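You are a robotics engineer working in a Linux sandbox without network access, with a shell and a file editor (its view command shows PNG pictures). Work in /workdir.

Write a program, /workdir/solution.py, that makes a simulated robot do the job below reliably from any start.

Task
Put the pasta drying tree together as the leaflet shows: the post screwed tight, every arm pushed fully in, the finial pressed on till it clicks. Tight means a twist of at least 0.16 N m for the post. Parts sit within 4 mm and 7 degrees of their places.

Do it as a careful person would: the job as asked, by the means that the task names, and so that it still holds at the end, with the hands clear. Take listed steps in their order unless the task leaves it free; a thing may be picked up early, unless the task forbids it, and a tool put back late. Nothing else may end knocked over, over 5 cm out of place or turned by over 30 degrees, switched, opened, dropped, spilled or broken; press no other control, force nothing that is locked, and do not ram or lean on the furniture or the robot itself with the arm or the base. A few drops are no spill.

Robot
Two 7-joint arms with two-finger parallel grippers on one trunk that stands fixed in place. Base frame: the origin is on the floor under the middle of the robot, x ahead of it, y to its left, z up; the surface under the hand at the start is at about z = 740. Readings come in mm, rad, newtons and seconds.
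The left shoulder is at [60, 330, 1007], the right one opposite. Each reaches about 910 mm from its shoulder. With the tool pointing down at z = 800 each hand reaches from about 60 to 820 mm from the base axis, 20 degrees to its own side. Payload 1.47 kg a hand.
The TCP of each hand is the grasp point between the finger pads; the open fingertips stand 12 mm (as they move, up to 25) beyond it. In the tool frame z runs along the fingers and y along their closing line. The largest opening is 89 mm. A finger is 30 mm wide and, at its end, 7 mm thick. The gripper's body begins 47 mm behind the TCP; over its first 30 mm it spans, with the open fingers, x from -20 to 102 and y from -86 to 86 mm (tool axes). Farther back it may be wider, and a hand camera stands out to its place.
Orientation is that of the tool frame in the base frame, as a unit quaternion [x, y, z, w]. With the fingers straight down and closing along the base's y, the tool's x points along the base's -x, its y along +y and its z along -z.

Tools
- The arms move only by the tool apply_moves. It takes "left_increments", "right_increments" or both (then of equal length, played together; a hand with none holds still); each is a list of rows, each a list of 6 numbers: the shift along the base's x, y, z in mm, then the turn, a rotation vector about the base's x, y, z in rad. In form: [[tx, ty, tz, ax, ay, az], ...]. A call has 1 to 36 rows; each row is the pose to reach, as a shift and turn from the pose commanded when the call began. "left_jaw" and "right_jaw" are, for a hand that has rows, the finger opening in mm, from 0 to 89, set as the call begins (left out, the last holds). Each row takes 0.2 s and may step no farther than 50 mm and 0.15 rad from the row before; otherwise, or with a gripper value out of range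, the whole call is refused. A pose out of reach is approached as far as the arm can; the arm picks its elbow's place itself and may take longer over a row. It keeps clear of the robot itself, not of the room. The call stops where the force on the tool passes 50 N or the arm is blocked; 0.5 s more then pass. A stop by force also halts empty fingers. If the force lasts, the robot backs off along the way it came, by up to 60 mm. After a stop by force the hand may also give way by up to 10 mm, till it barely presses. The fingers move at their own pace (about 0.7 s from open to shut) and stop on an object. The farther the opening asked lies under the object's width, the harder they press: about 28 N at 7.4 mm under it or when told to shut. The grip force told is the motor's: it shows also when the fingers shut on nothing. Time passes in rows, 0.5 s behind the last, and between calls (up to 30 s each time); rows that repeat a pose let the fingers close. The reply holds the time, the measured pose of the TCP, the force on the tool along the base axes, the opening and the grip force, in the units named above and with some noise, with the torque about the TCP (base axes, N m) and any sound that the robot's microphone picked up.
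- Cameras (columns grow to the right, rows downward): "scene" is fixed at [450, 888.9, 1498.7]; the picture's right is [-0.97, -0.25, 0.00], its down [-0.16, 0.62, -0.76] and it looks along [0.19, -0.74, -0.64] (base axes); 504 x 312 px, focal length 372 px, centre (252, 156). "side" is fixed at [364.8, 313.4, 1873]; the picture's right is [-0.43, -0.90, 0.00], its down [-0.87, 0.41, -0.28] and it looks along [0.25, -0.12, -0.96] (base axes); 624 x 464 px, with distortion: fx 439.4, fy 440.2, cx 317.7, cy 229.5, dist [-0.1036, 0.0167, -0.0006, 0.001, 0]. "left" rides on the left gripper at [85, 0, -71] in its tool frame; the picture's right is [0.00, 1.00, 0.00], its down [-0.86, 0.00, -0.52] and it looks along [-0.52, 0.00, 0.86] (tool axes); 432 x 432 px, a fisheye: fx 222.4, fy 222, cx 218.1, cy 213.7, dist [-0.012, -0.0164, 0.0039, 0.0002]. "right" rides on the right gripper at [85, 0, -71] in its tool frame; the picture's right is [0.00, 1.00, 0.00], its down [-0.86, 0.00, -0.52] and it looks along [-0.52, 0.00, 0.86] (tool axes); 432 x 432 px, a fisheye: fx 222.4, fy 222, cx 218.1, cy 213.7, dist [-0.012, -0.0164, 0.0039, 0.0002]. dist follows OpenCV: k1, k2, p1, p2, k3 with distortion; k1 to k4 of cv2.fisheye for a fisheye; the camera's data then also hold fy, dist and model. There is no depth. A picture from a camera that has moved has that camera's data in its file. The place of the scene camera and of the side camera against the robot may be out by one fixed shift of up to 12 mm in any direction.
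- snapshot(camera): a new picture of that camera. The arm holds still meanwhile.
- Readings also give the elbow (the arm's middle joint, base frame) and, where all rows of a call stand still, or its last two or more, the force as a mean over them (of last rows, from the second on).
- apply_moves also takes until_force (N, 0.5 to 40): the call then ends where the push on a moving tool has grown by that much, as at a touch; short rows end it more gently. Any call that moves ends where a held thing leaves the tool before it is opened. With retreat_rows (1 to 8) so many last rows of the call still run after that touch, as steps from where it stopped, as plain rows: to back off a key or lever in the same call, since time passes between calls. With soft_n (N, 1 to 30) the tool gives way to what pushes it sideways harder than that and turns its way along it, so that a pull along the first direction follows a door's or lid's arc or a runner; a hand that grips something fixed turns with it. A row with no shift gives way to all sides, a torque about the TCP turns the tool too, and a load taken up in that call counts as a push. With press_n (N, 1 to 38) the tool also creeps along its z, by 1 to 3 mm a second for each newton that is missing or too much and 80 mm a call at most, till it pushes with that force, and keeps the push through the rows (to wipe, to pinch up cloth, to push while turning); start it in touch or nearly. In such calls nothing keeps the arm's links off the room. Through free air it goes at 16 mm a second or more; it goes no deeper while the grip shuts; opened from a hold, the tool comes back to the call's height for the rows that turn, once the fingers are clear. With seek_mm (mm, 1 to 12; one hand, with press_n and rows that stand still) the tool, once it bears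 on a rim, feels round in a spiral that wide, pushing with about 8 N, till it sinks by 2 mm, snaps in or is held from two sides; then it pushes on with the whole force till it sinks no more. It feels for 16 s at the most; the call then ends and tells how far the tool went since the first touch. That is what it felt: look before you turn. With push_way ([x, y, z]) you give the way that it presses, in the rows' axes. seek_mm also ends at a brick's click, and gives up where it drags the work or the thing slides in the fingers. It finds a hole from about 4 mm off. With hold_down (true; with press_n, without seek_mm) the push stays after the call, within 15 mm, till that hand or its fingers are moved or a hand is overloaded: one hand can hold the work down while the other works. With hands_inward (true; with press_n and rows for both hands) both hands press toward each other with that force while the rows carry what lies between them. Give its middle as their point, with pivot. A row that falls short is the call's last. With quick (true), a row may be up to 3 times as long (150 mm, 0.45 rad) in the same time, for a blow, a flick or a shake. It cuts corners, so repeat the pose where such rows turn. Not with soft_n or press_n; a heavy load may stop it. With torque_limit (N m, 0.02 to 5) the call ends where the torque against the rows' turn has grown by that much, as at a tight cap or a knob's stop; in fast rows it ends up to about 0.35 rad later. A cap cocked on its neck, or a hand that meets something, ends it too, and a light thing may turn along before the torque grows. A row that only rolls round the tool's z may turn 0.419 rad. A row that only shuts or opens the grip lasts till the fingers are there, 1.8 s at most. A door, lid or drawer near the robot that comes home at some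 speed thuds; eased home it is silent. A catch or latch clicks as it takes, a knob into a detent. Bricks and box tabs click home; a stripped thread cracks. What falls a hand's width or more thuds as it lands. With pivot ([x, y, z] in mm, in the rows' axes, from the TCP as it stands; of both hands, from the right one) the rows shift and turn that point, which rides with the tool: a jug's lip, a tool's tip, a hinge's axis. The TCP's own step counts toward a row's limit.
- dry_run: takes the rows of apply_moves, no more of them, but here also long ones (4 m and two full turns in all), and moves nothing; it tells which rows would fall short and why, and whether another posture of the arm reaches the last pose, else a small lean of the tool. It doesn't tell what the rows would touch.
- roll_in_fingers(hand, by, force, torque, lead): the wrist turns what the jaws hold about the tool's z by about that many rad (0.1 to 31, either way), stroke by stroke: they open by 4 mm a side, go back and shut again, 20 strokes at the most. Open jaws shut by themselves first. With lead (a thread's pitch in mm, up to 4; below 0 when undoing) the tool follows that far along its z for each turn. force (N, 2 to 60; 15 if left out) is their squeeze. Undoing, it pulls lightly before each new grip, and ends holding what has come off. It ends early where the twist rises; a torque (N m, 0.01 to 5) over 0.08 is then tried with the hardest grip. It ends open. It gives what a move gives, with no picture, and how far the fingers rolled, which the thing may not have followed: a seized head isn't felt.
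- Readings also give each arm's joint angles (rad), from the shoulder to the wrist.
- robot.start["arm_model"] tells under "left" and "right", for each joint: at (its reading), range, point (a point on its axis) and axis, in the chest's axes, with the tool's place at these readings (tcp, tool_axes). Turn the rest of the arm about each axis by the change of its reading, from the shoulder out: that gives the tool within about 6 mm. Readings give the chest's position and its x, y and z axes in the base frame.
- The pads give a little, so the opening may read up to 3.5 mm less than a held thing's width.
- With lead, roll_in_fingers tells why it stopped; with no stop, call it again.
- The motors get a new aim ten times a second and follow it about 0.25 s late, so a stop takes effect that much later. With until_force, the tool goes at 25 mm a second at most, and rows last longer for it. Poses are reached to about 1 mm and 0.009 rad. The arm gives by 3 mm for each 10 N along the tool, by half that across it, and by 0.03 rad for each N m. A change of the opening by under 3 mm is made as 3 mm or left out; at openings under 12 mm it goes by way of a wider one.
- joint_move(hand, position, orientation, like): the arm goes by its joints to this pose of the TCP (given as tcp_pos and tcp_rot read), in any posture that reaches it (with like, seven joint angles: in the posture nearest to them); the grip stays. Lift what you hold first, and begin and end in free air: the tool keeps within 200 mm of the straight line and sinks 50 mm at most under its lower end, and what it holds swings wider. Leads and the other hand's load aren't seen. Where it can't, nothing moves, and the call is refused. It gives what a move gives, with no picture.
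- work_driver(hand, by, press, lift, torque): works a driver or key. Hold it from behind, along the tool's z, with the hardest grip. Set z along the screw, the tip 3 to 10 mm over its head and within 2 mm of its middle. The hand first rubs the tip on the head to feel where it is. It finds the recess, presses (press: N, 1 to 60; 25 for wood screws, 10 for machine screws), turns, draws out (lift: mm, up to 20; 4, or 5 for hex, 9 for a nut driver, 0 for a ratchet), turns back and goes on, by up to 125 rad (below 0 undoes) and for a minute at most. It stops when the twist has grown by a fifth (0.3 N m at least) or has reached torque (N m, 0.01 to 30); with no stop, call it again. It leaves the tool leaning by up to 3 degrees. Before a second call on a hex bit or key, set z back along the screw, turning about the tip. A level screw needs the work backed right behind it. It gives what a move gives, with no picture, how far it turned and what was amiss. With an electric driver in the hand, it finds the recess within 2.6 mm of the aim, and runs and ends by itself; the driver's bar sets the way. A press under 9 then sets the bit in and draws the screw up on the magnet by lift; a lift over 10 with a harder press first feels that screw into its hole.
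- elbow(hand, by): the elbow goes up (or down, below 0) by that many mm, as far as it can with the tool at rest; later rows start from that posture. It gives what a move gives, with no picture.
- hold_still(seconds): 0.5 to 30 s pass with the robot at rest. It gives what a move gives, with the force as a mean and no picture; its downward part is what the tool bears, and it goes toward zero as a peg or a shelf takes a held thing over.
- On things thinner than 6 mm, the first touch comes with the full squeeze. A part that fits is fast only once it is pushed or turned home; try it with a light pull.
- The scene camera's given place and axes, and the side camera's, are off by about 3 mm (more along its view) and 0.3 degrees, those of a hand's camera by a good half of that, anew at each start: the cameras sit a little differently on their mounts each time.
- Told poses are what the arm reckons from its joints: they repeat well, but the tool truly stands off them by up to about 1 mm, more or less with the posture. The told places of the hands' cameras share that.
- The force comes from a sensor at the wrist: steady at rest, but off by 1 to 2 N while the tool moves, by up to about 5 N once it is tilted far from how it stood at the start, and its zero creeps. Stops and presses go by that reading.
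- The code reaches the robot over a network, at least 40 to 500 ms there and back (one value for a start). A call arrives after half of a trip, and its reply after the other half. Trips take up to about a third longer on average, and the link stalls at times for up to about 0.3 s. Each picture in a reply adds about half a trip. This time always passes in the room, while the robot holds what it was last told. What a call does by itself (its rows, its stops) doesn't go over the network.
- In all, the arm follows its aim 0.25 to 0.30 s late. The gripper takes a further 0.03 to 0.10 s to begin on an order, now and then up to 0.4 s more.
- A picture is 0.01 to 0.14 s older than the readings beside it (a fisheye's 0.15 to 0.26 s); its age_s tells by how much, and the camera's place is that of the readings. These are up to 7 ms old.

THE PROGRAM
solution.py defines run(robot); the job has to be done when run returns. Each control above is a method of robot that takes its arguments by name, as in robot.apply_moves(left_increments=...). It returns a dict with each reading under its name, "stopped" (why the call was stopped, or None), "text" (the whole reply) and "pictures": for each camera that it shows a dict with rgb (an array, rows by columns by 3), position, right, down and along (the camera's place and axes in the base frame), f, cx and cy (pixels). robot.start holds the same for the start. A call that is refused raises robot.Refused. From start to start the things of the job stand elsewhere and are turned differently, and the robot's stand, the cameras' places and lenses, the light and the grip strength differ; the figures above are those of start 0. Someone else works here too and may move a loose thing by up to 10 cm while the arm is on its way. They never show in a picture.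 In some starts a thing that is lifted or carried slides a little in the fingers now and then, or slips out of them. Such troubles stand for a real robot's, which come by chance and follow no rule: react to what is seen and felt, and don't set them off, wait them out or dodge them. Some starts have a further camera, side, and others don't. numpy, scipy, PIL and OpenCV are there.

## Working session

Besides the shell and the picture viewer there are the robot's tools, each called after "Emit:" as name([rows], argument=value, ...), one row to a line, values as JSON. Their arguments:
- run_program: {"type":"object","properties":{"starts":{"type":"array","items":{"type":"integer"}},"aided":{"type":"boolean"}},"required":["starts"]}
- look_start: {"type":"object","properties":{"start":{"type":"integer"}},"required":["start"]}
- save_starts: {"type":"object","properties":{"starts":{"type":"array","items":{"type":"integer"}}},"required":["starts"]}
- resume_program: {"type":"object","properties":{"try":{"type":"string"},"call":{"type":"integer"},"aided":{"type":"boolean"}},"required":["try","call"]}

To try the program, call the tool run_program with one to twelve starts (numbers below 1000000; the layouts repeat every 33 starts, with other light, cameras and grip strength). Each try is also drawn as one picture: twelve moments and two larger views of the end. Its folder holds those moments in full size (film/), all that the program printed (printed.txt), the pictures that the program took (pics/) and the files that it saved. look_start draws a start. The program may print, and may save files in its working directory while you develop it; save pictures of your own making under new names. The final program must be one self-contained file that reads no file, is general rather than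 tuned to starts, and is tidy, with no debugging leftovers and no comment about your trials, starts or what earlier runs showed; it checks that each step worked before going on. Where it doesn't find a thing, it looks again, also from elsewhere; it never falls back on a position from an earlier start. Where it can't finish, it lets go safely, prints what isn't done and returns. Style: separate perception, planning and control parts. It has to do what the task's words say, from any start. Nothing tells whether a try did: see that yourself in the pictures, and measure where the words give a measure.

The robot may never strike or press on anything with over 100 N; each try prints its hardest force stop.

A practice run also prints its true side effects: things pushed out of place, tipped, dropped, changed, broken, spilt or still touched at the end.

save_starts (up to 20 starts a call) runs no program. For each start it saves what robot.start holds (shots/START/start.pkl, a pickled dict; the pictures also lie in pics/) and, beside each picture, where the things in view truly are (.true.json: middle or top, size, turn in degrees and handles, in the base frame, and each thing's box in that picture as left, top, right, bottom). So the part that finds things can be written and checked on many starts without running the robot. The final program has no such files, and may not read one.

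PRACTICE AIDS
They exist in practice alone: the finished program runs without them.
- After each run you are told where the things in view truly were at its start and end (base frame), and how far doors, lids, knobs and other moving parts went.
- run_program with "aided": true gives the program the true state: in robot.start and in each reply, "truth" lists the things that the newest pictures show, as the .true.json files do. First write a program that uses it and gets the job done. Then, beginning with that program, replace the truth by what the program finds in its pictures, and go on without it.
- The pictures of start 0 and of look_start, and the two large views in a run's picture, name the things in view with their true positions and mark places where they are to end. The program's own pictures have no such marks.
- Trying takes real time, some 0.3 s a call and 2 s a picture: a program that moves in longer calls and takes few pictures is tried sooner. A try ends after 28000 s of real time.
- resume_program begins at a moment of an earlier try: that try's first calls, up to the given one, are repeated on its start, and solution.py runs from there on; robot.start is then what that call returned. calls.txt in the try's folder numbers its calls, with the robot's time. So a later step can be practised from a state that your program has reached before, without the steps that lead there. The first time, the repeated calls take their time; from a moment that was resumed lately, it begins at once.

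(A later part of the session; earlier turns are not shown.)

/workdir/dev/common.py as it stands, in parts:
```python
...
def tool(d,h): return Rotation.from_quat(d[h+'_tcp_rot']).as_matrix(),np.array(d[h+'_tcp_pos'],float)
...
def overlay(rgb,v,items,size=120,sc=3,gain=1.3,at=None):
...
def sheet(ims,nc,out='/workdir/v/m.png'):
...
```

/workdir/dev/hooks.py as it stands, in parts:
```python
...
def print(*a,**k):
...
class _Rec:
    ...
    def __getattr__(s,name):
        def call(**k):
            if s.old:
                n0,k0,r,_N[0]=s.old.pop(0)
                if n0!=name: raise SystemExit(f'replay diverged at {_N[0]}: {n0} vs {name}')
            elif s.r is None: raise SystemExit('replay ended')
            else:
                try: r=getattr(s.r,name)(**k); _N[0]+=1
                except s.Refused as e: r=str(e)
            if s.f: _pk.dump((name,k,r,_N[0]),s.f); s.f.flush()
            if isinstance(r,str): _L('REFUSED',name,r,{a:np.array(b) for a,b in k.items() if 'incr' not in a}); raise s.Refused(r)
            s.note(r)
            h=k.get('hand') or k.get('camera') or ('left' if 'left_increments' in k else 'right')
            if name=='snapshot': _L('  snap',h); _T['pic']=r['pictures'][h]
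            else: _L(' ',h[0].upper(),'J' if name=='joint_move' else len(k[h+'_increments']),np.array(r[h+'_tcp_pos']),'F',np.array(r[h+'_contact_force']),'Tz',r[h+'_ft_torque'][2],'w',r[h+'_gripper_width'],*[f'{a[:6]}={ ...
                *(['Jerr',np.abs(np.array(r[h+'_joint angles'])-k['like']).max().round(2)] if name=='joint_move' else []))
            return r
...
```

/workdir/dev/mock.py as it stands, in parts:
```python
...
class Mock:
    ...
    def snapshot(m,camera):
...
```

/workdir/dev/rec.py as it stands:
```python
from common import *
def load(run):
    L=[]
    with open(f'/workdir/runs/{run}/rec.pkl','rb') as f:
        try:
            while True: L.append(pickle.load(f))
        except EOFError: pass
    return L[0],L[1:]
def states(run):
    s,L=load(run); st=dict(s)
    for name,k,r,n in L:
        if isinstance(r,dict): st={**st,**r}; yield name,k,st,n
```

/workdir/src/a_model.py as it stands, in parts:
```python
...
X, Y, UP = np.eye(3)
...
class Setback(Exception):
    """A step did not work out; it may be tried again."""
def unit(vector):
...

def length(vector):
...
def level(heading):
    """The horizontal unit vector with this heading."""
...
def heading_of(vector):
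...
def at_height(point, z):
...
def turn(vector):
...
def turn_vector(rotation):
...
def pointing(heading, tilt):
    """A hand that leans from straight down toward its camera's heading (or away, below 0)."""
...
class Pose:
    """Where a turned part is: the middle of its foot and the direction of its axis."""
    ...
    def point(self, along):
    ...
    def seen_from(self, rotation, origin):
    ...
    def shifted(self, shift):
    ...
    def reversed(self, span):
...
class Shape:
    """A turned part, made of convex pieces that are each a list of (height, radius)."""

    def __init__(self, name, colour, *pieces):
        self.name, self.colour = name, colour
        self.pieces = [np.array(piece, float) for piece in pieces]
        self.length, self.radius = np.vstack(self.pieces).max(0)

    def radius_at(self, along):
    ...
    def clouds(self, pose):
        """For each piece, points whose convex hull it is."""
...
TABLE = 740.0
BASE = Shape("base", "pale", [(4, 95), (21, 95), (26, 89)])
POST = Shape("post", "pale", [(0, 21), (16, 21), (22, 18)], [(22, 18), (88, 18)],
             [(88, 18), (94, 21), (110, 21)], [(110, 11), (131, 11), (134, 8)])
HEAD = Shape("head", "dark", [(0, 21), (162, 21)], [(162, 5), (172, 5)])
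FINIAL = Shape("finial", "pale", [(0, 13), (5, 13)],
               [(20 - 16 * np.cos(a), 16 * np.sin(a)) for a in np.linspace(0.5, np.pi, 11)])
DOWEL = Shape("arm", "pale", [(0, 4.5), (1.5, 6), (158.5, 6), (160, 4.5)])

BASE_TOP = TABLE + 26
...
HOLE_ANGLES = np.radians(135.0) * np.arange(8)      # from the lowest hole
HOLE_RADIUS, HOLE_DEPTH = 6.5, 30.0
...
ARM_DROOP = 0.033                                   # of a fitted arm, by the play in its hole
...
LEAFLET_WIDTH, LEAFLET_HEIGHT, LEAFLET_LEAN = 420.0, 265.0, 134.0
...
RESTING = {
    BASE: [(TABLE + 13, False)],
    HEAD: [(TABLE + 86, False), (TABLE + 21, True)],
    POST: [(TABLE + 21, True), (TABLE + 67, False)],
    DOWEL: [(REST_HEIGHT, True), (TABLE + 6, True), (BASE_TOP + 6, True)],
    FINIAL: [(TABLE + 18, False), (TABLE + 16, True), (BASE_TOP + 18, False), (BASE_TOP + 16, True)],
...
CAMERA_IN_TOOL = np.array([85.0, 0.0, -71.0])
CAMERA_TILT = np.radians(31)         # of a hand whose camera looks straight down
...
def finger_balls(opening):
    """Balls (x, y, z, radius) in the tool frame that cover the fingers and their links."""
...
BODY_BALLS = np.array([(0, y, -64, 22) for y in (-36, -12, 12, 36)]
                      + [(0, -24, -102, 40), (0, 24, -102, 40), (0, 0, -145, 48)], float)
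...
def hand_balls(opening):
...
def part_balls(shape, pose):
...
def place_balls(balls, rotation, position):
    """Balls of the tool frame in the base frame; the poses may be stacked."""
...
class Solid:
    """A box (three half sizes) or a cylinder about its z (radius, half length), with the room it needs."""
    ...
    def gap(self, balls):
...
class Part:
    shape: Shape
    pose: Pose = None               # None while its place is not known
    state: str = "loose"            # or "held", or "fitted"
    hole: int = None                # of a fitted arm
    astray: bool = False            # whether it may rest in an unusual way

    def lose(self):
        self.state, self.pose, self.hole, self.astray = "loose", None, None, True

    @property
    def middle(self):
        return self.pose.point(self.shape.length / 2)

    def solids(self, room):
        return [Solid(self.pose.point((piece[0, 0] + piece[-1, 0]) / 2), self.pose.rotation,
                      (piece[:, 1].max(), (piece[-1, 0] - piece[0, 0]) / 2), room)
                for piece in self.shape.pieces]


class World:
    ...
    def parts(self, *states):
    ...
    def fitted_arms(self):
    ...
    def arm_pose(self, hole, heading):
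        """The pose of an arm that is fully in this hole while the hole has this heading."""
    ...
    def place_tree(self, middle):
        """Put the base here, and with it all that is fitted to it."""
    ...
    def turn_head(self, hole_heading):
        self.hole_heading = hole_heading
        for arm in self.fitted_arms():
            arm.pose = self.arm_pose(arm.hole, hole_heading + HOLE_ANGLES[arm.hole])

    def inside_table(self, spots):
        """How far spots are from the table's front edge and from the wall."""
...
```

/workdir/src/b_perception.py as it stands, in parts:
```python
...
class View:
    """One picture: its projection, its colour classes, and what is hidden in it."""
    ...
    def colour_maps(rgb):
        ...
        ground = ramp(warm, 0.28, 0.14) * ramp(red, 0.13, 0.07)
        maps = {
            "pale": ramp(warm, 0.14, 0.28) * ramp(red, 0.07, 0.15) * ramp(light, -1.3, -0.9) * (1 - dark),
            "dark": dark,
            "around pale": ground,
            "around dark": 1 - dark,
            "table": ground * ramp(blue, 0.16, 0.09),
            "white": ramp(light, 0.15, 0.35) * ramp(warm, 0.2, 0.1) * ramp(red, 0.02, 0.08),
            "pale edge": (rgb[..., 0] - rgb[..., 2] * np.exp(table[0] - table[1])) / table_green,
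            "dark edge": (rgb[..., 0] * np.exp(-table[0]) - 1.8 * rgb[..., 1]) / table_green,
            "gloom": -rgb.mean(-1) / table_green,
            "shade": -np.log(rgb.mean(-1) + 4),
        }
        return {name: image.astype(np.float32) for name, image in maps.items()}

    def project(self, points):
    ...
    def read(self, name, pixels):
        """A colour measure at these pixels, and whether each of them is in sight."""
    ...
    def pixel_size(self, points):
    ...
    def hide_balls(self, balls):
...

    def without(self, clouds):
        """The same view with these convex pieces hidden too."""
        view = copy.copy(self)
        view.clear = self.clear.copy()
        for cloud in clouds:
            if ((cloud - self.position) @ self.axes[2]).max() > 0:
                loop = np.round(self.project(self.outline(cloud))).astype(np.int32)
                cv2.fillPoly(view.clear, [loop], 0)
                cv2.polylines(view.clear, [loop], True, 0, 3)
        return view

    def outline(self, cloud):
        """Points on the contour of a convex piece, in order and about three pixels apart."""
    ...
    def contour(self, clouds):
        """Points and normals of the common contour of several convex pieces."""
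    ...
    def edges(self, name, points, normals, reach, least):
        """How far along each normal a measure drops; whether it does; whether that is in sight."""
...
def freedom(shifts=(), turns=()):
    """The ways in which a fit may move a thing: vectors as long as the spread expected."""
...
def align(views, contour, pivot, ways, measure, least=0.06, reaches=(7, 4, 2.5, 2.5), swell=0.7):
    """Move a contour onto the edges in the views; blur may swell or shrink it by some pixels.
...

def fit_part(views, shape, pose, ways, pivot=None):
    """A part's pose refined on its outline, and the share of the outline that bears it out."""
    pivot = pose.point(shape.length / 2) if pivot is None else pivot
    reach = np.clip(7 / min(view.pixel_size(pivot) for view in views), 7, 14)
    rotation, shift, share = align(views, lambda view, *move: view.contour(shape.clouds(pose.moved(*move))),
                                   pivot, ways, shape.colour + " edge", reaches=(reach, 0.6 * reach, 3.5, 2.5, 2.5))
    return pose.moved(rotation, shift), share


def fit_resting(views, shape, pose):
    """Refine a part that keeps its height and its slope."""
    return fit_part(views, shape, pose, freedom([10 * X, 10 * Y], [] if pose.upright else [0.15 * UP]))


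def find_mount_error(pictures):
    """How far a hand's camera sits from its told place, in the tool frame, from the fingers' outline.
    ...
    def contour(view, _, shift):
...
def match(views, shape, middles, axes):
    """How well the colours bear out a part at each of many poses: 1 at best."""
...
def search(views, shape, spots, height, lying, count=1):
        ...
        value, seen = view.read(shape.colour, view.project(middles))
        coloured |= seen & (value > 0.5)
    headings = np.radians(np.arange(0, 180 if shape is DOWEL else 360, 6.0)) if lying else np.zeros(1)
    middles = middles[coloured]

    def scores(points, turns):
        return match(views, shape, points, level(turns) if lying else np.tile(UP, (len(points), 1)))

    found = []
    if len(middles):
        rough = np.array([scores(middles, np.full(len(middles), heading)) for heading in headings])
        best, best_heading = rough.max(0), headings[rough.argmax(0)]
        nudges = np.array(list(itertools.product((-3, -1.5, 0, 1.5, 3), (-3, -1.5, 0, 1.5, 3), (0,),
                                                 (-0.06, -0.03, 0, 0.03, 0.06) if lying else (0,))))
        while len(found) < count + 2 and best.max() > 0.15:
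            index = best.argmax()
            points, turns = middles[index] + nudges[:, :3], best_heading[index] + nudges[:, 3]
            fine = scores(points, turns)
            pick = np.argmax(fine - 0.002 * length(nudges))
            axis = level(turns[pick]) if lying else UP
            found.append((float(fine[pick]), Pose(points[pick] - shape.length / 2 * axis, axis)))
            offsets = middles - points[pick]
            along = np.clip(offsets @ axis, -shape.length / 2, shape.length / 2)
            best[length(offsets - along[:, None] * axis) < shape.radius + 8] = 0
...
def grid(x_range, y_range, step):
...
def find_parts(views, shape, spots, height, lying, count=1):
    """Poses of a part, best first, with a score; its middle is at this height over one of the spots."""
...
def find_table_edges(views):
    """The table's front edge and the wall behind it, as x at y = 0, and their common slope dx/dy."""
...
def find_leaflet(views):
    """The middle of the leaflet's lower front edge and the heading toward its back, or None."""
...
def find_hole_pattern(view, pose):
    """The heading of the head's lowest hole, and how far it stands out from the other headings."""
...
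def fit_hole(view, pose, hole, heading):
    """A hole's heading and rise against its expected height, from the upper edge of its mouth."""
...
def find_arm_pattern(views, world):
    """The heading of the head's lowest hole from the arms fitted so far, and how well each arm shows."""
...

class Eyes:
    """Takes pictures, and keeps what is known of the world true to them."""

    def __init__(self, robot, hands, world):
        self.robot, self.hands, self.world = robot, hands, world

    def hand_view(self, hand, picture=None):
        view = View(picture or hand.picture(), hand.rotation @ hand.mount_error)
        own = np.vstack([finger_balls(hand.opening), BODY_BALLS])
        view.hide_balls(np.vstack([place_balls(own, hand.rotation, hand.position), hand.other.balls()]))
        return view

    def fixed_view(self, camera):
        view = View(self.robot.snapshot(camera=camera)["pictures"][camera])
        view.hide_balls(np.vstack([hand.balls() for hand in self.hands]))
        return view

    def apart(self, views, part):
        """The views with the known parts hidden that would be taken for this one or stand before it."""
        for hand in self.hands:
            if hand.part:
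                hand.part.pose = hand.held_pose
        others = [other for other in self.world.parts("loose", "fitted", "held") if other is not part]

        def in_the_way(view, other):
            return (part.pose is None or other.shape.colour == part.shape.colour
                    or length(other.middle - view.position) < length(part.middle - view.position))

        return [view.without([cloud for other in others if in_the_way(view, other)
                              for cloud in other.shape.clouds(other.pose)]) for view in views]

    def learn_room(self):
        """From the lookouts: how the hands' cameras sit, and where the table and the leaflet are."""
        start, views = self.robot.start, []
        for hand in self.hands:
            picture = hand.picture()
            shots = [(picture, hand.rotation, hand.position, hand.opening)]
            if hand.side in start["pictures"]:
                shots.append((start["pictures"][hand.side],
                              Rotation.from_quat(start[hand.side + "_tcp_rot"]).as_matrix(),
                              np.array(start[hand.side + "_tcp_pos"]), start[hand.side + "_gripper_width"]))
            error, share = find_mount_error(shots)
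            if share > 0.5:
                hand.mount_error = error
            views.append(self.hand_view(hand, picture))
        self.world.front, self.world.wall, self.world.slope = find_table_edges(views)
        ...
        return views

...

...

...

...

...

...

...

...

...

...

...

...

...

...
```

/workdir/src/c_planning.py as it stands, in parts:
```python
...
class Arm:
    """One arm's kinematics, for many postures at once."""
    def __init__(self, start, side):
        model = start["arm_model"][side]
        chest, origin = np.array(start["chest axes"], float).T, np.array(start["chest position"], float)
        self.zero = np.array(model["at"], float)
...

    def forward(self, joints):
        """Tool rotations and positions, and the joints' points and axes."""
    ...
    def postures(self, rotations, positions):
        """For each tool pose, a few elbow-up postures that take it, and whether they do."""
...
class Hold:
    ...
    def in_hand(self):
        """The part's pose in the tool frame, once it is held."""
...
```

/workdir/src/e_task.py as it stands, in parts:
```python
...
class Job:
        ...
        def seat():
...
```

View /workdir/v/m.png

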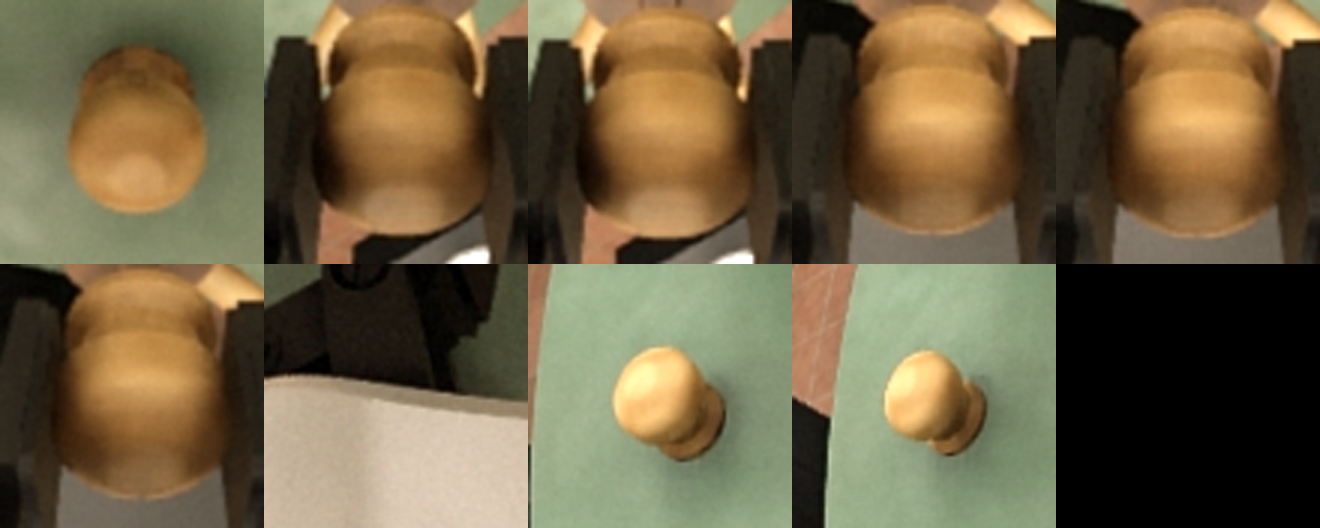

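```bash
cd /workdir/dev; cat > t_fin.py <<'E'
from rec import *
V=[]
for run in ('019_start5','019_start9','019_start15','019_start0'):
  s,_=load(run); err={}
  for name,k,r,n in states(run):
    if name=='snapshot':
        h=k['camera']; P=r['pictures'][h]; R,p=tool(r,h)
        if h not in err: err[h]=find_mount_error([(P,R,p,88.7),(s['pictures'][h],*tool(s,h),88.7)])[0]
        for t in r.get('truth',[]):
            c=np.array(t['centre'])
            if 'finial' in t['name'] and c[2]<760 and length(c-P['position'])<270:
                v=View(P,R@err[h]); v.hide_balls(place_balls(np.vstack([finger_balls(min(89,r[h+'_gripper_width'])),BODY_BALLS]),R,p))
                u=v.project(c)
                if v.read('pale',u[None])[1][0] and v.read('pale',u[None])[0][0]>.5: V.append((v,Pose(at_height(c,TABLE),UP),P['rgb']))
print(len(V))
def model(rf,hf,c,low):
    return Shape("finial","pale",[(0,rf),(hf,rf)],[(c-(low if a<np.pi/2 else 36-c)*np.cos(a),16*np.sin(a)) for a in np.linspace(0.7,np.pi,12)])
def cost(sh,show=False):
    tot=[];ims=[]
    for v,q,rgb in V:
        q2,share=fit_resting([v],sh,q); pts,nr=v.contour(sh.clouds(q2)); o,f,s=v.edges('pale edge',pts,nr,3,0.06); o=o[f]
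        tot.append(np.minimum(np.abs(o-np.median(o)),1.5).mean())
        if show: print(share,q2.foot-q.foot,np.median(o)); ims.append(overlay(rgb,v,[(sh,q2,(255,0,255))],70,4))
    if show: sheet(ims,5)
    return np.mean(tot)
res=sorted((cost(model(*x)),x) for x in itertools.product((13,14,15),(3,5),(20,21.5,23,24.5),(11,13,15)))
for r in res[:8]: print(r)
print(cost(FINIAL)); cost(model(*res[0][1]),True)
E
OMP_NUM_THREADS=1 python3 t_fin.py
```

```text
6
(np.float64(0.18971167557660193), (15, 5, 24.5, 15))
(np.float64(0.1963337187319518), (15, 3, 23, 15))
(np.float64(0.202547790055169), (15, 5, 24.5, 13))
(np.float64(0.20271221377742385), (15, 5, 24.5, 11))
(np.float64(0.20299018517149825), (15, 3, 24.5, 15))
(np.float64(0.2046629682791871), (15, 5, 23, 15))
(np.float64(0.20512587083995815), (15, 5, 23, 11))
(np.float64(0.20527279829588063), (15, 3, 24.5, 13))
0.6625531261418474
0.9655172413793104 [ 1.12 -0.72  0.  ] 0.15168750400499814
0.9629629629629629 [0.31 0.78 0.  ] 0.15730633233321129
1.0 [0.1  0.57 0.  ] 0.12173700231604427
0.9807692307692307 [-0.19  0.08  0.  ] 0.14459290807467287
1.0 [0.68 0.52 0.  ] -0.05261117139652842
1.0 [1.22 0.77 0.  ] -0.060000729151233556
```

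```bash
cd /workdir/dev; sed -i 's/itertools.product((13,14,15),(3,5),(20,21.5,23,24.5),(11,13,15))/itertools.product((14.5,15,15.5,16),(4,6),(23,24,25,26),(13,15))/' t_fin.py; OMP_NUM_THREADS=1 python3 t_fin.py
```

```text
6
(np.float64(0.19745334415716206), (15, 6, 24, 15))
(np.float64(0.19758923090343283), (15, 4, 25, 13))
(np.float64(0.19968505883176757), (15, 4, 24, 15))
(np.float64(0.2023633591537044), (15, 6, 25, 15))
(np.float64(0.20238590658756347), (15, 6, 24, 13))
(np.float64(0.20242800344757794), (15, 6, 25, 13))
(np.float64(0.2030980776973934), (15, 4, 23, 15))
(np.float64(0.20421041850182933), (15, 4, 25, 15))
0.6625531261418474
0.967741935483871 [ 1.05 -0.65  0.  ] 0.05262767306700559
1.0 [0.34 0.68 0.  ] 0.23555872893248234
1.0 [0.04 0.67 0.  ] 0.2179963443592182
1.0 [-0.22 -0.02  0.  ] 0.2648500102159689
1.0 [0.61 0.61 0.  ] 0.0032144242898101195
0.9714285714285714 [1.13 0.87 0.  ] -0.006868740065771101
```

View /workdir/v/m.png

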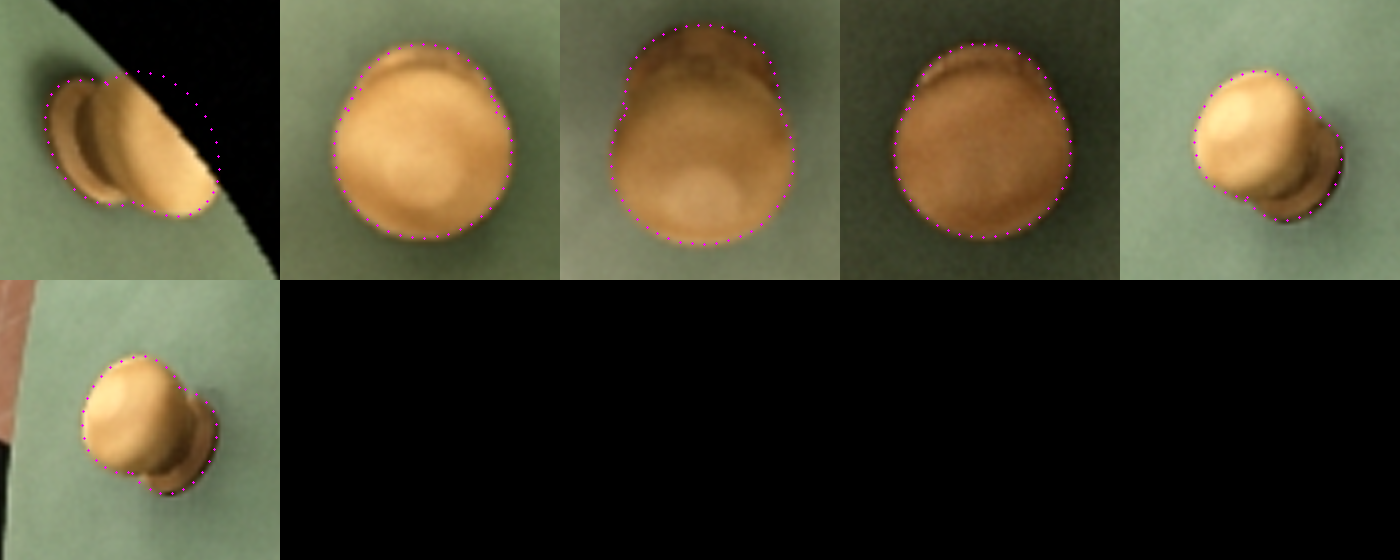

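```bash
cd /workdir && cp -r src src_v1 && python3 - <<'E'
import re
def sub(f,a,b,n=1):
    s=open(f).read(); assert s.count(a)>=1,(f,a); assert n!=1 or s.count(a)==1,(f,a,s.count(a)); open(f,'w').write(s.replace(a,b))
A='src/a_model.py'; B='src/b_perception.py'; C='src/c_planning.py'; D='src/d_control.py'
# ---- model
sub(A,'''    def __init__(self, name, colour, *pieces):
        self.name, self.colour = name, colour
        self.pieces = [np.array(piece, float) for piece in pieces]
        self.length, self.radius = np.vstack(self.pieces).max(0)
''','''    def __init__(self, name, colour, *pieces, body=None):
        self.name, self.colour = name, colour
        self.pieces = [np.array(piece, float) for piece in pieces]
        self.length, self.radius = np.vstack(self.pieces).max(0)
        self.body = body or self.length     # the length that looks the same end for end
''')
sub(A,'''             [(88, 18), (94, 21), (110, 21)], [(110, 11), (131, 11), (134, 8)])
HEAD = Shape("head", "dark", [(0, 21), (162, 21)], [(162, 5), (172, 5)])
FINIAL = Shape("finial", "pale", [(0, 13), (5, 13)],
               [(20 - 16 * np.cos(a), 16 * np.sin(a)) for a in np.linspace(0.5, np.pi, 11)])
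DOWEL = Shape("arm", "pale", [(0, 4.5), (1.5, 6), (158.5, 6), (160, 4.5)])
''','''             [(88, 18), (94, 21), (110, 21)], [(110, 11), (131, 11), (134, 8)], body=110)
HEAD = Shape("head", "dark", [(0, 21), (162, 21)], [(162, 5), (172, 5)], body=162)
FINIAL = Shape("finial", "pale", [(0, 15), (4.5, 15)],
               [(12.5, 10.3), (17, 14.2), (21, 15.7), (24, 16), (27, 15.5), (30, 13.8), (33, 10.6), (36, 4)])
DOWEL = Shape("arm", "pale", [(0, 4.5), (1.5, 6), (158.5, 6), (160, 4.5)])
FITTED_DOWEL = Shape("arm", "pale", [(30, 6), (158.5, 6), (160, 4.5)])      # what stands out of the head
''')
sub(A,'''    def solids(self, room):
        return [Solid(self.pose''','''    def clouds(self):
        return (self.shape if self.hole is None else FITTED_DOWEL).clouds(self.pose)

    def solids(self, room):
        return [Solid(self.pose''')
sub(A,'''            arm.pose = self.arm_pose(arm.hole, hole_heading + HOLE_ANGLES[arm.hole])
''','''            seat = self.arm_pose(arm.hole, hole_heading + HOLE_ANGLES[arm.hole])
            arm.pose = Pose(seat.foot, unit(seat.axis - ARM_DROOP * UP))
''')
# ---- perception
sub(B,'''    def without(self, clouds):
        """The same view with these convex pieces hidden too."""
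        view = copy.copy(self)
        view.clear = self.clear.copy()
        for cloud in clouds:
            if ((cloud - self.position) @ self.axes[2]).max() > 0:
                loop = np.round(self.project(self.outline(cloud))).astype(np.int32)
                cv2.fillPoly(view.clear, [loop], 0)
                cv2.polylines(view.clear, [loop], True, 0, 3)
        return view
''','''    def masked(self, layers):
        """The same view with more of it hidden. layers: (convex piece, whether to hide it), from back to front."""
        clear = np.ones_like(self.clear)
        for cloud, hide in layers:
            if ((cloud - self.position) @ self.axes[2]).max() > 0:
                loop = np.round(self.project(self.outline(cloud))).astype(np.int32)
                cv2.fillPoly(clear, [loop], float(not hide))
                if hide:
                    cv2.polylines(clear, [loop], True, 0, 2)
        view = copy.copy(self)
        view.clear = self.clear * clear
        return view
''')
sub(B,'''def fit_part(views, shape, pose, ways, pivot=None):
    """A part's pose refined on its outline, and the share of the outline that bears it out."""
    pivot = pose.point(shape.length / 2) if pivot is None else pivot
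    reach = np.clip(7 / min(view.pixel_size(pivot) for view in views), 7, 14)
    rotation, shift, share = align(views, lambda view, *move: view.contour(shape.clouds(pose.moved(*move))),
                                   pivot, ways, shape.colour + " edge", reaches=(reach, 0.6 * reach, 3.5, 2.5, 2.5))
    return pose.moved(rotation, shift), share


def fit_resting(views, shape, pose):
    """Refine a part that keeps its height and its slope."""
    return fit_part(views, shape, pose, freedom([10 * X, 10 * Y], [] if pose.upright else [0.15 * UP]))
''','''def fit_part(views, shape, pose, ways, pivot=None, span=(-np.inf, np.inf)):
    """A part's pose refined on its outline within a span of its length, and the share that bears it out."""
    def contour(view, *move):
        moved = pose.moved(*move)
        points, normals = view.contour(shape.clouds(moved))
        along = (points - moved.foot) @ moved.axis
        within = (along > span[0]) & (along < span[1])
        return points[within], normals[within]

    pivot = pose.point(shape.length / 2) if pivot is None else pivot
    reach = np.clip(7 / min(view.pixel_size(pivot) for view in views), 7, 14)
    rotation, shift, share = align(views, contour, pivot, ways, shape.colour + " edge",
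                                   reaches=(reach, 0.6 * reach, 3.5, 2.5, 2.5))
    return pose.moved(rotation, shift), share


def fit_resting(views, shape, pose):
    """Refine a part that keeps its height and its slope, trying it end for end too; gives a score of up to 2."""
    poses, fits = [pose], []
    if shape is not DOWEL and not pose.upright:
        poses += [pose.reversed(span) for span in sorted({shape.body, shape.length})]
    for pose in poses:
        pose, share = fit_part(views, shape, pose, freedom([10 * X, 10 * Y], [] if pose.upright else [0.15 * UP]))
        fits.append((share + match(views, shape, pose.point(shape.length / 2)[None], pose.axis[None])[0], share, pose))
    return max(fits, key=lambda fit: fit[0])


def fit_in_space(views, shape, pose):
    """Refine a part whose height and slope are in doubt from two views; gives the share that bears it out too."""
    fits, middle = [], pose.point(shape.length / 2)
    ray = middle - views[0].position
    slopes = [] if pose.upright else [0.1 * UP, 0.12 * unit(np.cross(UP, pose.axis))]
    for height in TABLE + shape.radius + np.arange(0, 40, 7) if slopes else [middle[2]]:
        start = pose.shifted(ray * (height - middle[2]) / ray[2])
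        fits.append(fit_part(views, shape, start, freedom(8 * np.eye(3), slopes)))
    pose, share = max(fits, key=lambda fit: fit[1])
    middle = pose.point(shape.length / 2)
    for height, lying in RESTING[shape]:
        if abs(middle[2] - height) < 2.5 and lying != pose.upright and (pose.upright or abs(pose.axis[2]) < 0.04):
            axis = level(heading_of(pose.axis)) if lying else UP
            pose = Pose(at_height(middle, height) - shape.length / 2 * axis, axis)
    return pose, share
''')
sub(B,'''    found = []
    for score, pose in search(views, shape, spots, height, lying, count):
        if score > 0.4:
            pose, share = fit_resting(views, shape, pose)
            if share > 0.35:
                found.append((score + share, pose))
    return sorted(found, key=lambda item: -item[0])
''','''    fits = [fit_resting(views, shape, pose)
            for score, pose in search(views, shape, spots, height, lying, count) if score > 0.4]
    return sorted([(score, pose) for score, share, pose in fits if share > 0.35], key=lambda item: -item[0])
''')
s=open(B).read(); s=s[:s.index('class Eyes:')]+'''class Eyes:
    """Takes pictures, and keeps what is known of the world true to them."""

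    def __init__(self, robot, hands, world):
        self.robot, self.hands, self.world = robot, hands, world

    def hand_view(self, hand, picture=None):
        view = View(picture or hand.picture(), hand.rotation @ hand.mount_error)
        own = np.vstack([finger_balls(hand.opening), BODY_BALLS])
        view.hide_balls(np.vstack([place_balls(own, hand.rotation, hand.position), hand.other.balls()]))
        return view

    def fixed_view(self, camera):
        view = View(self.robot.snapshot(camera=camera)["pictures"][camera])
        view.hide_balls(np.vstack([hand.balls() for hand in self.hands]))
        return view

    def apart(self, views, part):
        """The views with the known parts hidden that would be taken for this one or stand before it."""
        world = self.world
        for hand in self.hands:
            if hand.part:
                hand.part.pose = hand.held_pose

        def layers(view):
            before = part.pose is None
            for other in sorted(world.parts("loose", "fitted", "held"), key=lambda other: (
                    other.state == "held", other is not world.base,
                    -length((other.middle - view.position)[:2]).round(1), other.middle[2])):
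                hide = other is not part and (before or other.shape.colour == part.shape.colour)
                before |= other is part
                yield from ((cloud, hide) for cloud in other.clouds())

        return [view.masked(layers(view)) for view in views]

    def learn_room(self):
        """From the lookouts: how the hands' cameras sit, and where the table and the leaflet are."""
        start, views = self.robot.start, []
        for hand in self.hands:
            picture = hand.picture()
            shots = [(picture, hand.rotation, hand.position, hand.opening)]
            if hand.side in start["pictures"]:
                shots.append((start["pictures"][hand.side],
                              Rotation.from_quat(start[hand.side + "_tcp_rot"]).as_matrix(),
                              np.array(start[hand.side + "_tcp_pos"]), start[hand.side + "_gripper_width"]))
            error, share = find_mount_error(shots)
            if share > 0.3:
                hand.mount_error = error
            views.append(self.hand_view(hand, picture))
        self.world.front, self.world.wall, self.world.slope = find_table_edges(views)
        self.world.leaflet = find_leaflet(views)
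        return views

    def colours(self, views, part):
        """How much of a part's colour shows at those points of its axis that are in sight."""
        points = part.pose.point(np.linspace(0.1, 0.9, 12) * part.shape.length)
        readings = [view.read(part.shape.colour, view.project(points)) for view in self.apart(views, part)]
        return np.concatenate([colour[seen] for colour, seen in readings])

    def is_gone(self, views, part):
        colours = self.colours(views, part)
        return len(colours) > 3 and colours.mean() < 0.5

    def confirm(self, views):
        """Forget the places of parts that are seen not to be there."""
        world = self.world
        for part in world.parts("loose"):
            score = match(self.apart(views, part), part.shape, part.middle[None], part.pose.axis[None])[0]
            if part.doubted or (score < 0.45 and self.is_gone(views, part)):
                part.pose, part.doubted = None, False
        if world.base.pose is None:
            for part in world.parts("fitted"):
                part.pose = None

    def search(self, views):
        """Look for the parts whose places are not known; tells whether all are known then."""
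        world = self.world
        spots = grid((250, 1200), (-640, 641), 5.0).reshape(-1, 2)
        spots = spots[world.inside_table(spots) > 0]
        if world.leaflet is not None:
            edge, heading = world.leaflet
            local = (spots - edge[:2]) @ turn(heading * UP)[:2, :2]
            spots = spots[(local[:, 0] < 0) | (np.abs(local[:, 1]) > LEAFLET_WIDTH / 2 + 40)]
        for shape, ways in RESTING.items():
            lost = [part for part in world.kit if part.shape is shape and part.pose is None and part.state == "loose"]
            if lost:
                bare, astray = self.apart(views, lost[0]), any(part.astray for part in lost)
                found = [(score - 0.05 * rank, pose) for rank, way in enumerate(ways if astray else ways[:1])
                         for score, pose in find_parts(bare, shape, spots, *way, len(lost)) if score > 1.15]
                for _, pose in sorted(found, key=lambda item: -item[0]):
                    if lost and self.is_vacant(shape, pose):
                        part = lost.pop()
                        part.astray = astray
                        self.note(part, pose)
        return all(part.pose is not None for part in world.kit)

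    def is_vacant(self, shape, pose):
        middle = pose.point(shape.length / 2)
        ball = np.append(middle, min(shape.radius, 12))
        return all(solid.gap(ball) > (-10 if other.shape is BASE else -4)
                   and (other.shape is not shape or length((other.middle - middle)[:2]) > 15)
                   for other in self.world.parts("loose", "fitted") for solid in other.solids(0))

    def note(self, part, pose):
        world = self.world
        part.pose = pose
        if part is world.base:
            world.place_tree(pose.foot)
        elif part.shape is DOWEL and not part.astray:
            world.slots = [slot for slot in world.slots
                           if length(slot.point(DOWEL.length / 2) - part.middle) > 20] + [pose]

    def find_near(self, view, part, radius):
        """Measure a loose part at or around its last place; tells whether it was found."""
        views, shape = self.apart([view], part), part.shape
        score, share, pose = fit_resting(views, shape, part.pose)
        if share < 0.85:
            spots = part.middle[:2] + grid((-radius, radius + 1), (-radius, radius + 1), 5.0).reshape(-1, 2)
            found = find_parts(views, shape, spots, part.middle[2], not part.pose.upright)
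            if found and found[0][0] > score + 0.05:
                score, pose = found[0]
            if score < 1.1 and share < 0.7:
                return False
        self.note(part, pose.reversed(shape.length) if shape is DOWEL and pose.axis @ part.pose.axis < 0 else pose)
        return True

    def follow(self, hand, part, view=None):
        """Measure a loose part from close by, and see whether others in view have been moved."""
        view = view or self.hand_view(hand)
        if not self.find_near(view, part, 20):
            part.doubted = True
            raise Setback(f"the {part.shape.name} is not where it was")
        for other in self.world.parts("loose"):
            if other is not part and other.shape is not DOWEL and length(other.middle - view.position) < 420:
                if self.is_gone([view], other):
                    self.find_near(view, other, 120)

    def triangulate(self, views, part):
        """Measure how a part has come to rest."""
        if self.find_near(views[0], part, 35):
            pose, share = fit_in_space(self.apart(views, part), part.shape, part.pose)
            if share > 0.5:
                part.pose = pose

    def measure_held(self, hand, view, touched):
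        """Measure how a part sits between the pads. A touch has told how far it has slid along its axis."""
        part, (x, y, z), axis = hand.part, hand.rotation.T, hand.held_pose.axis
        # Of a slim part, one picture cannot tell a slide along its axis from a sag.
        across, pitch = (2.5, 0.04) if part.shape is not DOWEL else (1.0, 0.06) if touched else (0.3, 0.006)
        ways = freedom([(0.3 if touched else 2.5) * axis, 0.4 * y, across * np.cross(axis, y)],
                       [pitch * y, 0.005 * x, 0.005 * z])
        pose, share = fit_part(self.apart([view], part), part.shape, hand.held_pose, ways, hand.position,
                               (-1, 30 if part.shape is DOWEL else np.inf))
        if share > 0.5:
            hand.in_hand = pose.seen_from(hand.rotation, hand.position)

    def measure_head(self, view, ways, above=-1.0):
        """Measure where the fitted head stands, from its outline above this height."""
        head = self.world.head
        pose, share = fit_part(self.apart([view], head), HEAD, head.pose, freedom(ways), span=(above, np.inf))
        if share > 0.45:
            self.world.place_tree(pose.foot)
        elif self.is_gone([view], head):
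            self.world.base.doubted = True
            raise Setback("the head is not where it was")

    def measure_holes(self, view):
        """Find which way the holes of the bare head face; tells whether that was clear."""
        heading, margin = find_hole_pattern(self.apart([view], self.world.head)[0], self.world.head.pose)
        if margin > 0.4:
            self.world.turn_head(heading)
        return margin > 0.4

    def measure_hole(self, view, hole):
        """Measure which way a hole faces; returns how much higher it looks than it should."""
        world = self.world
        heading, rise, share = fit_hole(self.apart([view], world.head)[0], world.head.pose, hole,
                                        world.hole_heading + HOLE_ANGLES[hole])
        if share < 0.5:
            if not world.fitted_arms():
                world.turn_head(None)
            raise Setback("the next hole is not where it should be")
        world.turn_head(heading - HOLE_ANGLES[hole])
        return rise

    def measure_arms(self, views):
        """Find which way the fitted arms point."""
        heading, scores = find_arm_pattern(views, self.world)
        if scores.mean() > 0.2:
            self.world.turn_head(heading)

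    def protrusion(self, view, arm):
        """How far a fitted arm stands out more than it should, or None if it is not there."""
        ways = freedom([8 * arm.pose.axis, 0.5 * np.cross(UP, arm.pose.axis)], [0.04 * UP])
        pose, share = fit_part(self.apart([view], arm), DOWEL, arm.pose, ways, arm.pose.foot, (HOLE_DEPTH, np.inf))
        if share > 0.4:
            return (pose.foot - arm.pose.foot) @ arm.pose.axis
        return None if self.is_gone([view], arm) else 0.0


'''
open(B,'w').write(s)
sub(A,'''    astray: bool = False            # whether it may rest in an unusual way
''','''    astray: bool = False            # whether it may rest in an unusual way
    doubted: bool = False           # whether a close look has failed to find it at its place
''')
E
cat > src/d_control.py <<'E'
# =============================================================================
# Control
# =============================================================================

class Hand:
    """Moves one arm, and keeps track of what its gripper holds."""

    def __init__(self, robot, side, readings):
        self.robot, self.side, self.readings = robot, side, readings
        self.arm = Arm(robot.start, side)
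        self.other = None
        self.mount_error = np.zeros(3)
        self.commanded = None       # rotation and position, while they are known
        self.width = None           # of what the jaws are shut on
        self.part = None            # that it carries
        self.in_hand = None         # that part's pose in the tool frame
        self.way_out = []           # tool poses that lead back to free air, the nearest last
        self.busy = False           # whether it works on the tree together with the other hand
        self.clicked = False
        rotation = pointing(0.0, CAMERA_TILT)
        position = np.array([390, 0.88 * self.arm.shoulder[1], TABLE + 510]) - rotation @ CAMERA_IN_TOOL
        self.lookout = self.arm.postures(rotation[None], position[None])[0][0, 0]

    def reading(self, name):
        return np.array(self.readings[f"{self.side}_{name}"], float)

    position = property(lambda self: self.reading("tcp_pos"))
    rotation = property(lambda self: Rotation.from_quat(self.reading("tcp_rot")).as_matrix())
    joints = property(lambda self: self.reading("joint angles"))
    opening = property(lambda self: float(np.clip(self.reading("gripper_width"), 0, 89)))
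    force = property(lambda self: self.reading("contact_force"))
    torque = property(lambda self: self.reading("ft_torque"))
    aim = property(lambda self: self.commanded or (self.rotation, self.position))
    stays = property(lambda self: self.busy or self.part is not None)
    parked = property(lambda self: np.abs(self.joints - self.lookout).max() < 0.25)
    held_pose = property(lambda self: self.in_hand.moved(self.rotation, self.position))

    def tool_balls(self):
        balls = hand_balls(self.opening)
        return np.vstack([balls, part_balls(self.part.shape, self.in_hand)]) if self.part else balls

    def balls(self, joints=None):
        return self.arm.balls((self.joints if joints is None else joints)[None], self.tool_balls())[0]

    def call(self, control, **arguments):
        try:
            reply = getattr(self.robot, control)(**arguments)
        except self.robot.Refused as refusal:
            raise Setback(f"the {self.side} arm refused: {refusal}") from refusal
        self.readings.update(reply)
        self.clicked |= any(sound in str(reply.get("heard")) for sound in ("snap", "click"))
        if self.part and self.opening < self.width - 4.5:
            part, self.part = self.part, None
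            part.lose()
            raise Setback(f"the {part.shape.name} slipped out of the fingers")
        return reply

    def picture(self):
        return self.call("snapshot", camera=self.side)["pictures"][self.side]

    def run(self, rows, jaw=None, **options):
        """Play rows, which count from the commanded pose; returns why they were stopped, or None."""
        rows, before, self.commanded = np.asarray(rows, float), self.commanded, None
        if jaw is not None:
            options[f"{self.side}_jaw"] = float(jaw)
        stopped = self.call("apply_moves", **{f"{self.side}_increments": rows.tolist()}, **options)["stopped"]
        if before and not stopped and length(before[1] + rows[-1, :3] - self.position) < 12:
            self.commanded = turn(rows[-1, 3:]) @ before[0], before[1] + rows[-1, :3]
        else:
            self.commanded = self.rotation, self.position
        return stopped

    def move(self, rotation, position, pace=0.7):
        """Go straight to a pose, starting and ending gently."""
        step = np.append(position - self.aim[1], turn_vector(rotation @ self.aim[0].T))
        count = int(np.clip(np.ceil(1.5 * max(length(step[:3]) / 48, length(step[3:]) / 0.145) / pace), 1, 35))
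        share = np.append(np.arange(1, count + 1) / count, 1)
        stopped = self.run(np.outer(share ** 2 * (3 - 2 * share), step))
        if stopped or length(position - self.position) > 15:
            raise Setback(f"the {self.side} hand was held up ({stopped or 'out of reach'})")

    def advance(self, rotation, position):
        """Move, and remember the way back."""
        self.way_out.append(self.aim)
        self.move(rotation, position)

    def shift(self, vector):
        self.run([np.append(vector, np.zeros(3))])

    def feel(self, goal, force, *slow):
        """Go toward a position until a touch, slowly in these ranges of the way left; tells whether it touched."""
        way = goal - self.aim[1]
        left = np.linspace(length(way), 0, 200)
        paces = np.full(len(left), 5.0)
        for low, high in slow:
            paces[(left >= low) & (left <= high)] = 1.0
        rows = np.cumsum(length(way) / len(left) / paces)
        count = int(np.clip(np.ceil(rows[-1]), 1, 35))
        shares = np.interp(np.linspace(0, rows[-1], count + 1)[1:], rows, np.linspace(0, 1, len(left)))
        return bool(self.run(np.outer(np.append(shares, 1), np.append(way, np.zeros(3))), until_force=force))

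    def press(self, way, force, **options):
        if not self.run(np.zeros((5, 6)), press_n=force, push_way=list(map(float, way)), **options):
            self.commanded = None

    def roll(self, angle, step=0.4, **options):
        """Turn about the vertical through the TCP, with the tool pointing straight down."""
        count = int(np.clip(np.ceil(abs(angle) / step), 1, 35))
        rows = np.outer(np.append(np.arange(1, count + 1), count) * angle / count, np.append(np.zeros(3), UP))
        return self.run(rows, **options) if abs(angle) > 0.005 else None

    def roll_room(self, direction):
        """How far the wrist can still roll counterclockwise (1) or clockwise (-1), seen from above."""
        wrist = self.joints[6]
        room = wrist - self.arm.low[6] if direction * self.arm.roll_sign > 0 else self.arm.high[6] - wrist
        return max(room - 0.12, 0.0)

    def set_jaw(self, opening):
        for _ in range(3):
            if abs(self.opening - opening) >= 4:
                self.run(np.zeros((1, 6)), opening)

    def grip(self, width, name):
        """Shut the jaws on a thing this wide."""
        self.width = width
        self.run(np.zeros((1, 6)), 0)
        for _ in range(3):
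            if self.opening > width + 1.5:
                self.run(np.zeros((1, 6)), 0)
        if not width - 4 < self.opening < width + 2.5:
            raise Setback(f"the {self.side} hand did not get hold of the {name}")

    def release(self):
        width, self.width, self.part = self.width, None, None
        if width is not None:
            self.set_jaw(min(max(width, self.opening) + 18, 89))

    def withdraw(self):
        """Let go of anything that it does not carry, and go back to free air the way it came."""
        self.busy = False
        if not self.part:
            self.release()
        while self.way_out:
            self.move(*self.way_out.pop())

    def go_by_joints(self, joints):
        rotation, position = (value[0] for value in self.arm.forward(joints[None])[:2])
        self.commanded = None
        reply = self.call("joint_move", hand=self.side, position=position.tolist(), like=joints.tolist(),
                          orientation=Rotation.from_matrix(rotation).as_quat().tolist())
        if reply["stopped"]:
            raise Setback(f"the {self.side} arm was held up ({reply['stopped']})")
        self.commanded = rotation, position


E
sed -n 150,260p dev/mock.py
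```

```text
            for _ in range(6):
                R,p=m.arm[h].forward(q)[:2]
                if length(p[0]-p0-r[:3])<0.05: break
                q=m.arm[h].solve(q,(turn(r[3:])@R0)[None],(p0+r[:3]+(p0+r[:3]-p[0])/(length(p0+r[:3]-p[0])+1e-9)*1.6*0)[None],2)[0] if length(p[0]-p0-r[:3])>1.6 else m.fine(h,q,turn(r[3:])@R0,p0+r[:3])
            m.setq(h,q[0])
            if ('until_force' in k or 'press_n' in k) and m.contact(h): stopped='force' if 'until_force' in k else None; break
            if 'torque_limit' in k and m.tq[h]: stopped='torque'; break
        if m.log: print(m.n,h,'move',len(rows),m.pose(h)[1],round(m.w[h],1),{a:b for a,b in k.items() if 'incr' not in a},stopped)
        return m.read(stopped,**ex)
    def fine(m,h,q,R,p):
        r,x,P,A=m.arm[h].forward(q); e=np.r_[(p-x[0])/300,turn_vector(R@r[0].T)]; J=np.hstack([np.cross(A[0],x[0]-P[0])/300,A[0]]).T
        return q+np.linalg.lstsq(J,e,rcond=1e-3)[0]
    def joint_move(m,hand,position,orientation,like):
        m.n+=1; q0=m.q[hand]; q1=np.array(like); m.t+=.6+abs(q1-q0).max()/.8
        for q in np.linspace(q0,q1,int(abs(q1-q0).max()*12)+2)[1:]: m.setq(hand,q)
        if m.log: print(m.n,hand,'joint',np.array(position),q1)
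        return m.read()
    def ok(m): return m.post.on and m.screw>=8*np.pi and m.head.on and m.fin.on and sorted(o.on or 0 for o in m.obj if o.shape is DOWEL)==list(range(1,9)) and max(o.r for o in m.obj if o.shape is DOWEL)<ARM_START+2
if __name__=='__main__':
    import io,contextlib,traceback
    log='-v' in sys.argv; opt=dict(a.split('=') for a in sys.argv[1:] if '=' in a)
    for s in [int(a) for a in sys.argv[1:] if a.isdigit()]:
        mv=(lambda m:getattr(m,opt['move']),130) if 'move' in opt else None
        m=Mock(s,log,mv,int(opt.get('drop',0))); t0=time.time(); out=io.StringIO()
        try:
            with contextlib.redirect_stdout(sys.stdout if log else out): S.run(m)
        except Exception: traceback.print_exc()
        msgs=[l for l in out.getvalue().split('\n') if l and not l.startswith(('Arm ','The '))]
        print(s,'OK' if m.ok() else 'FAIL',f'sim {m.t:.0f}s calls {m.n} pics {m.npic} cpu {time.time()-t0:.0f}s grips {m.grips}',m.warn,list(dict.fromkeys(msgs)),flush=True)
```

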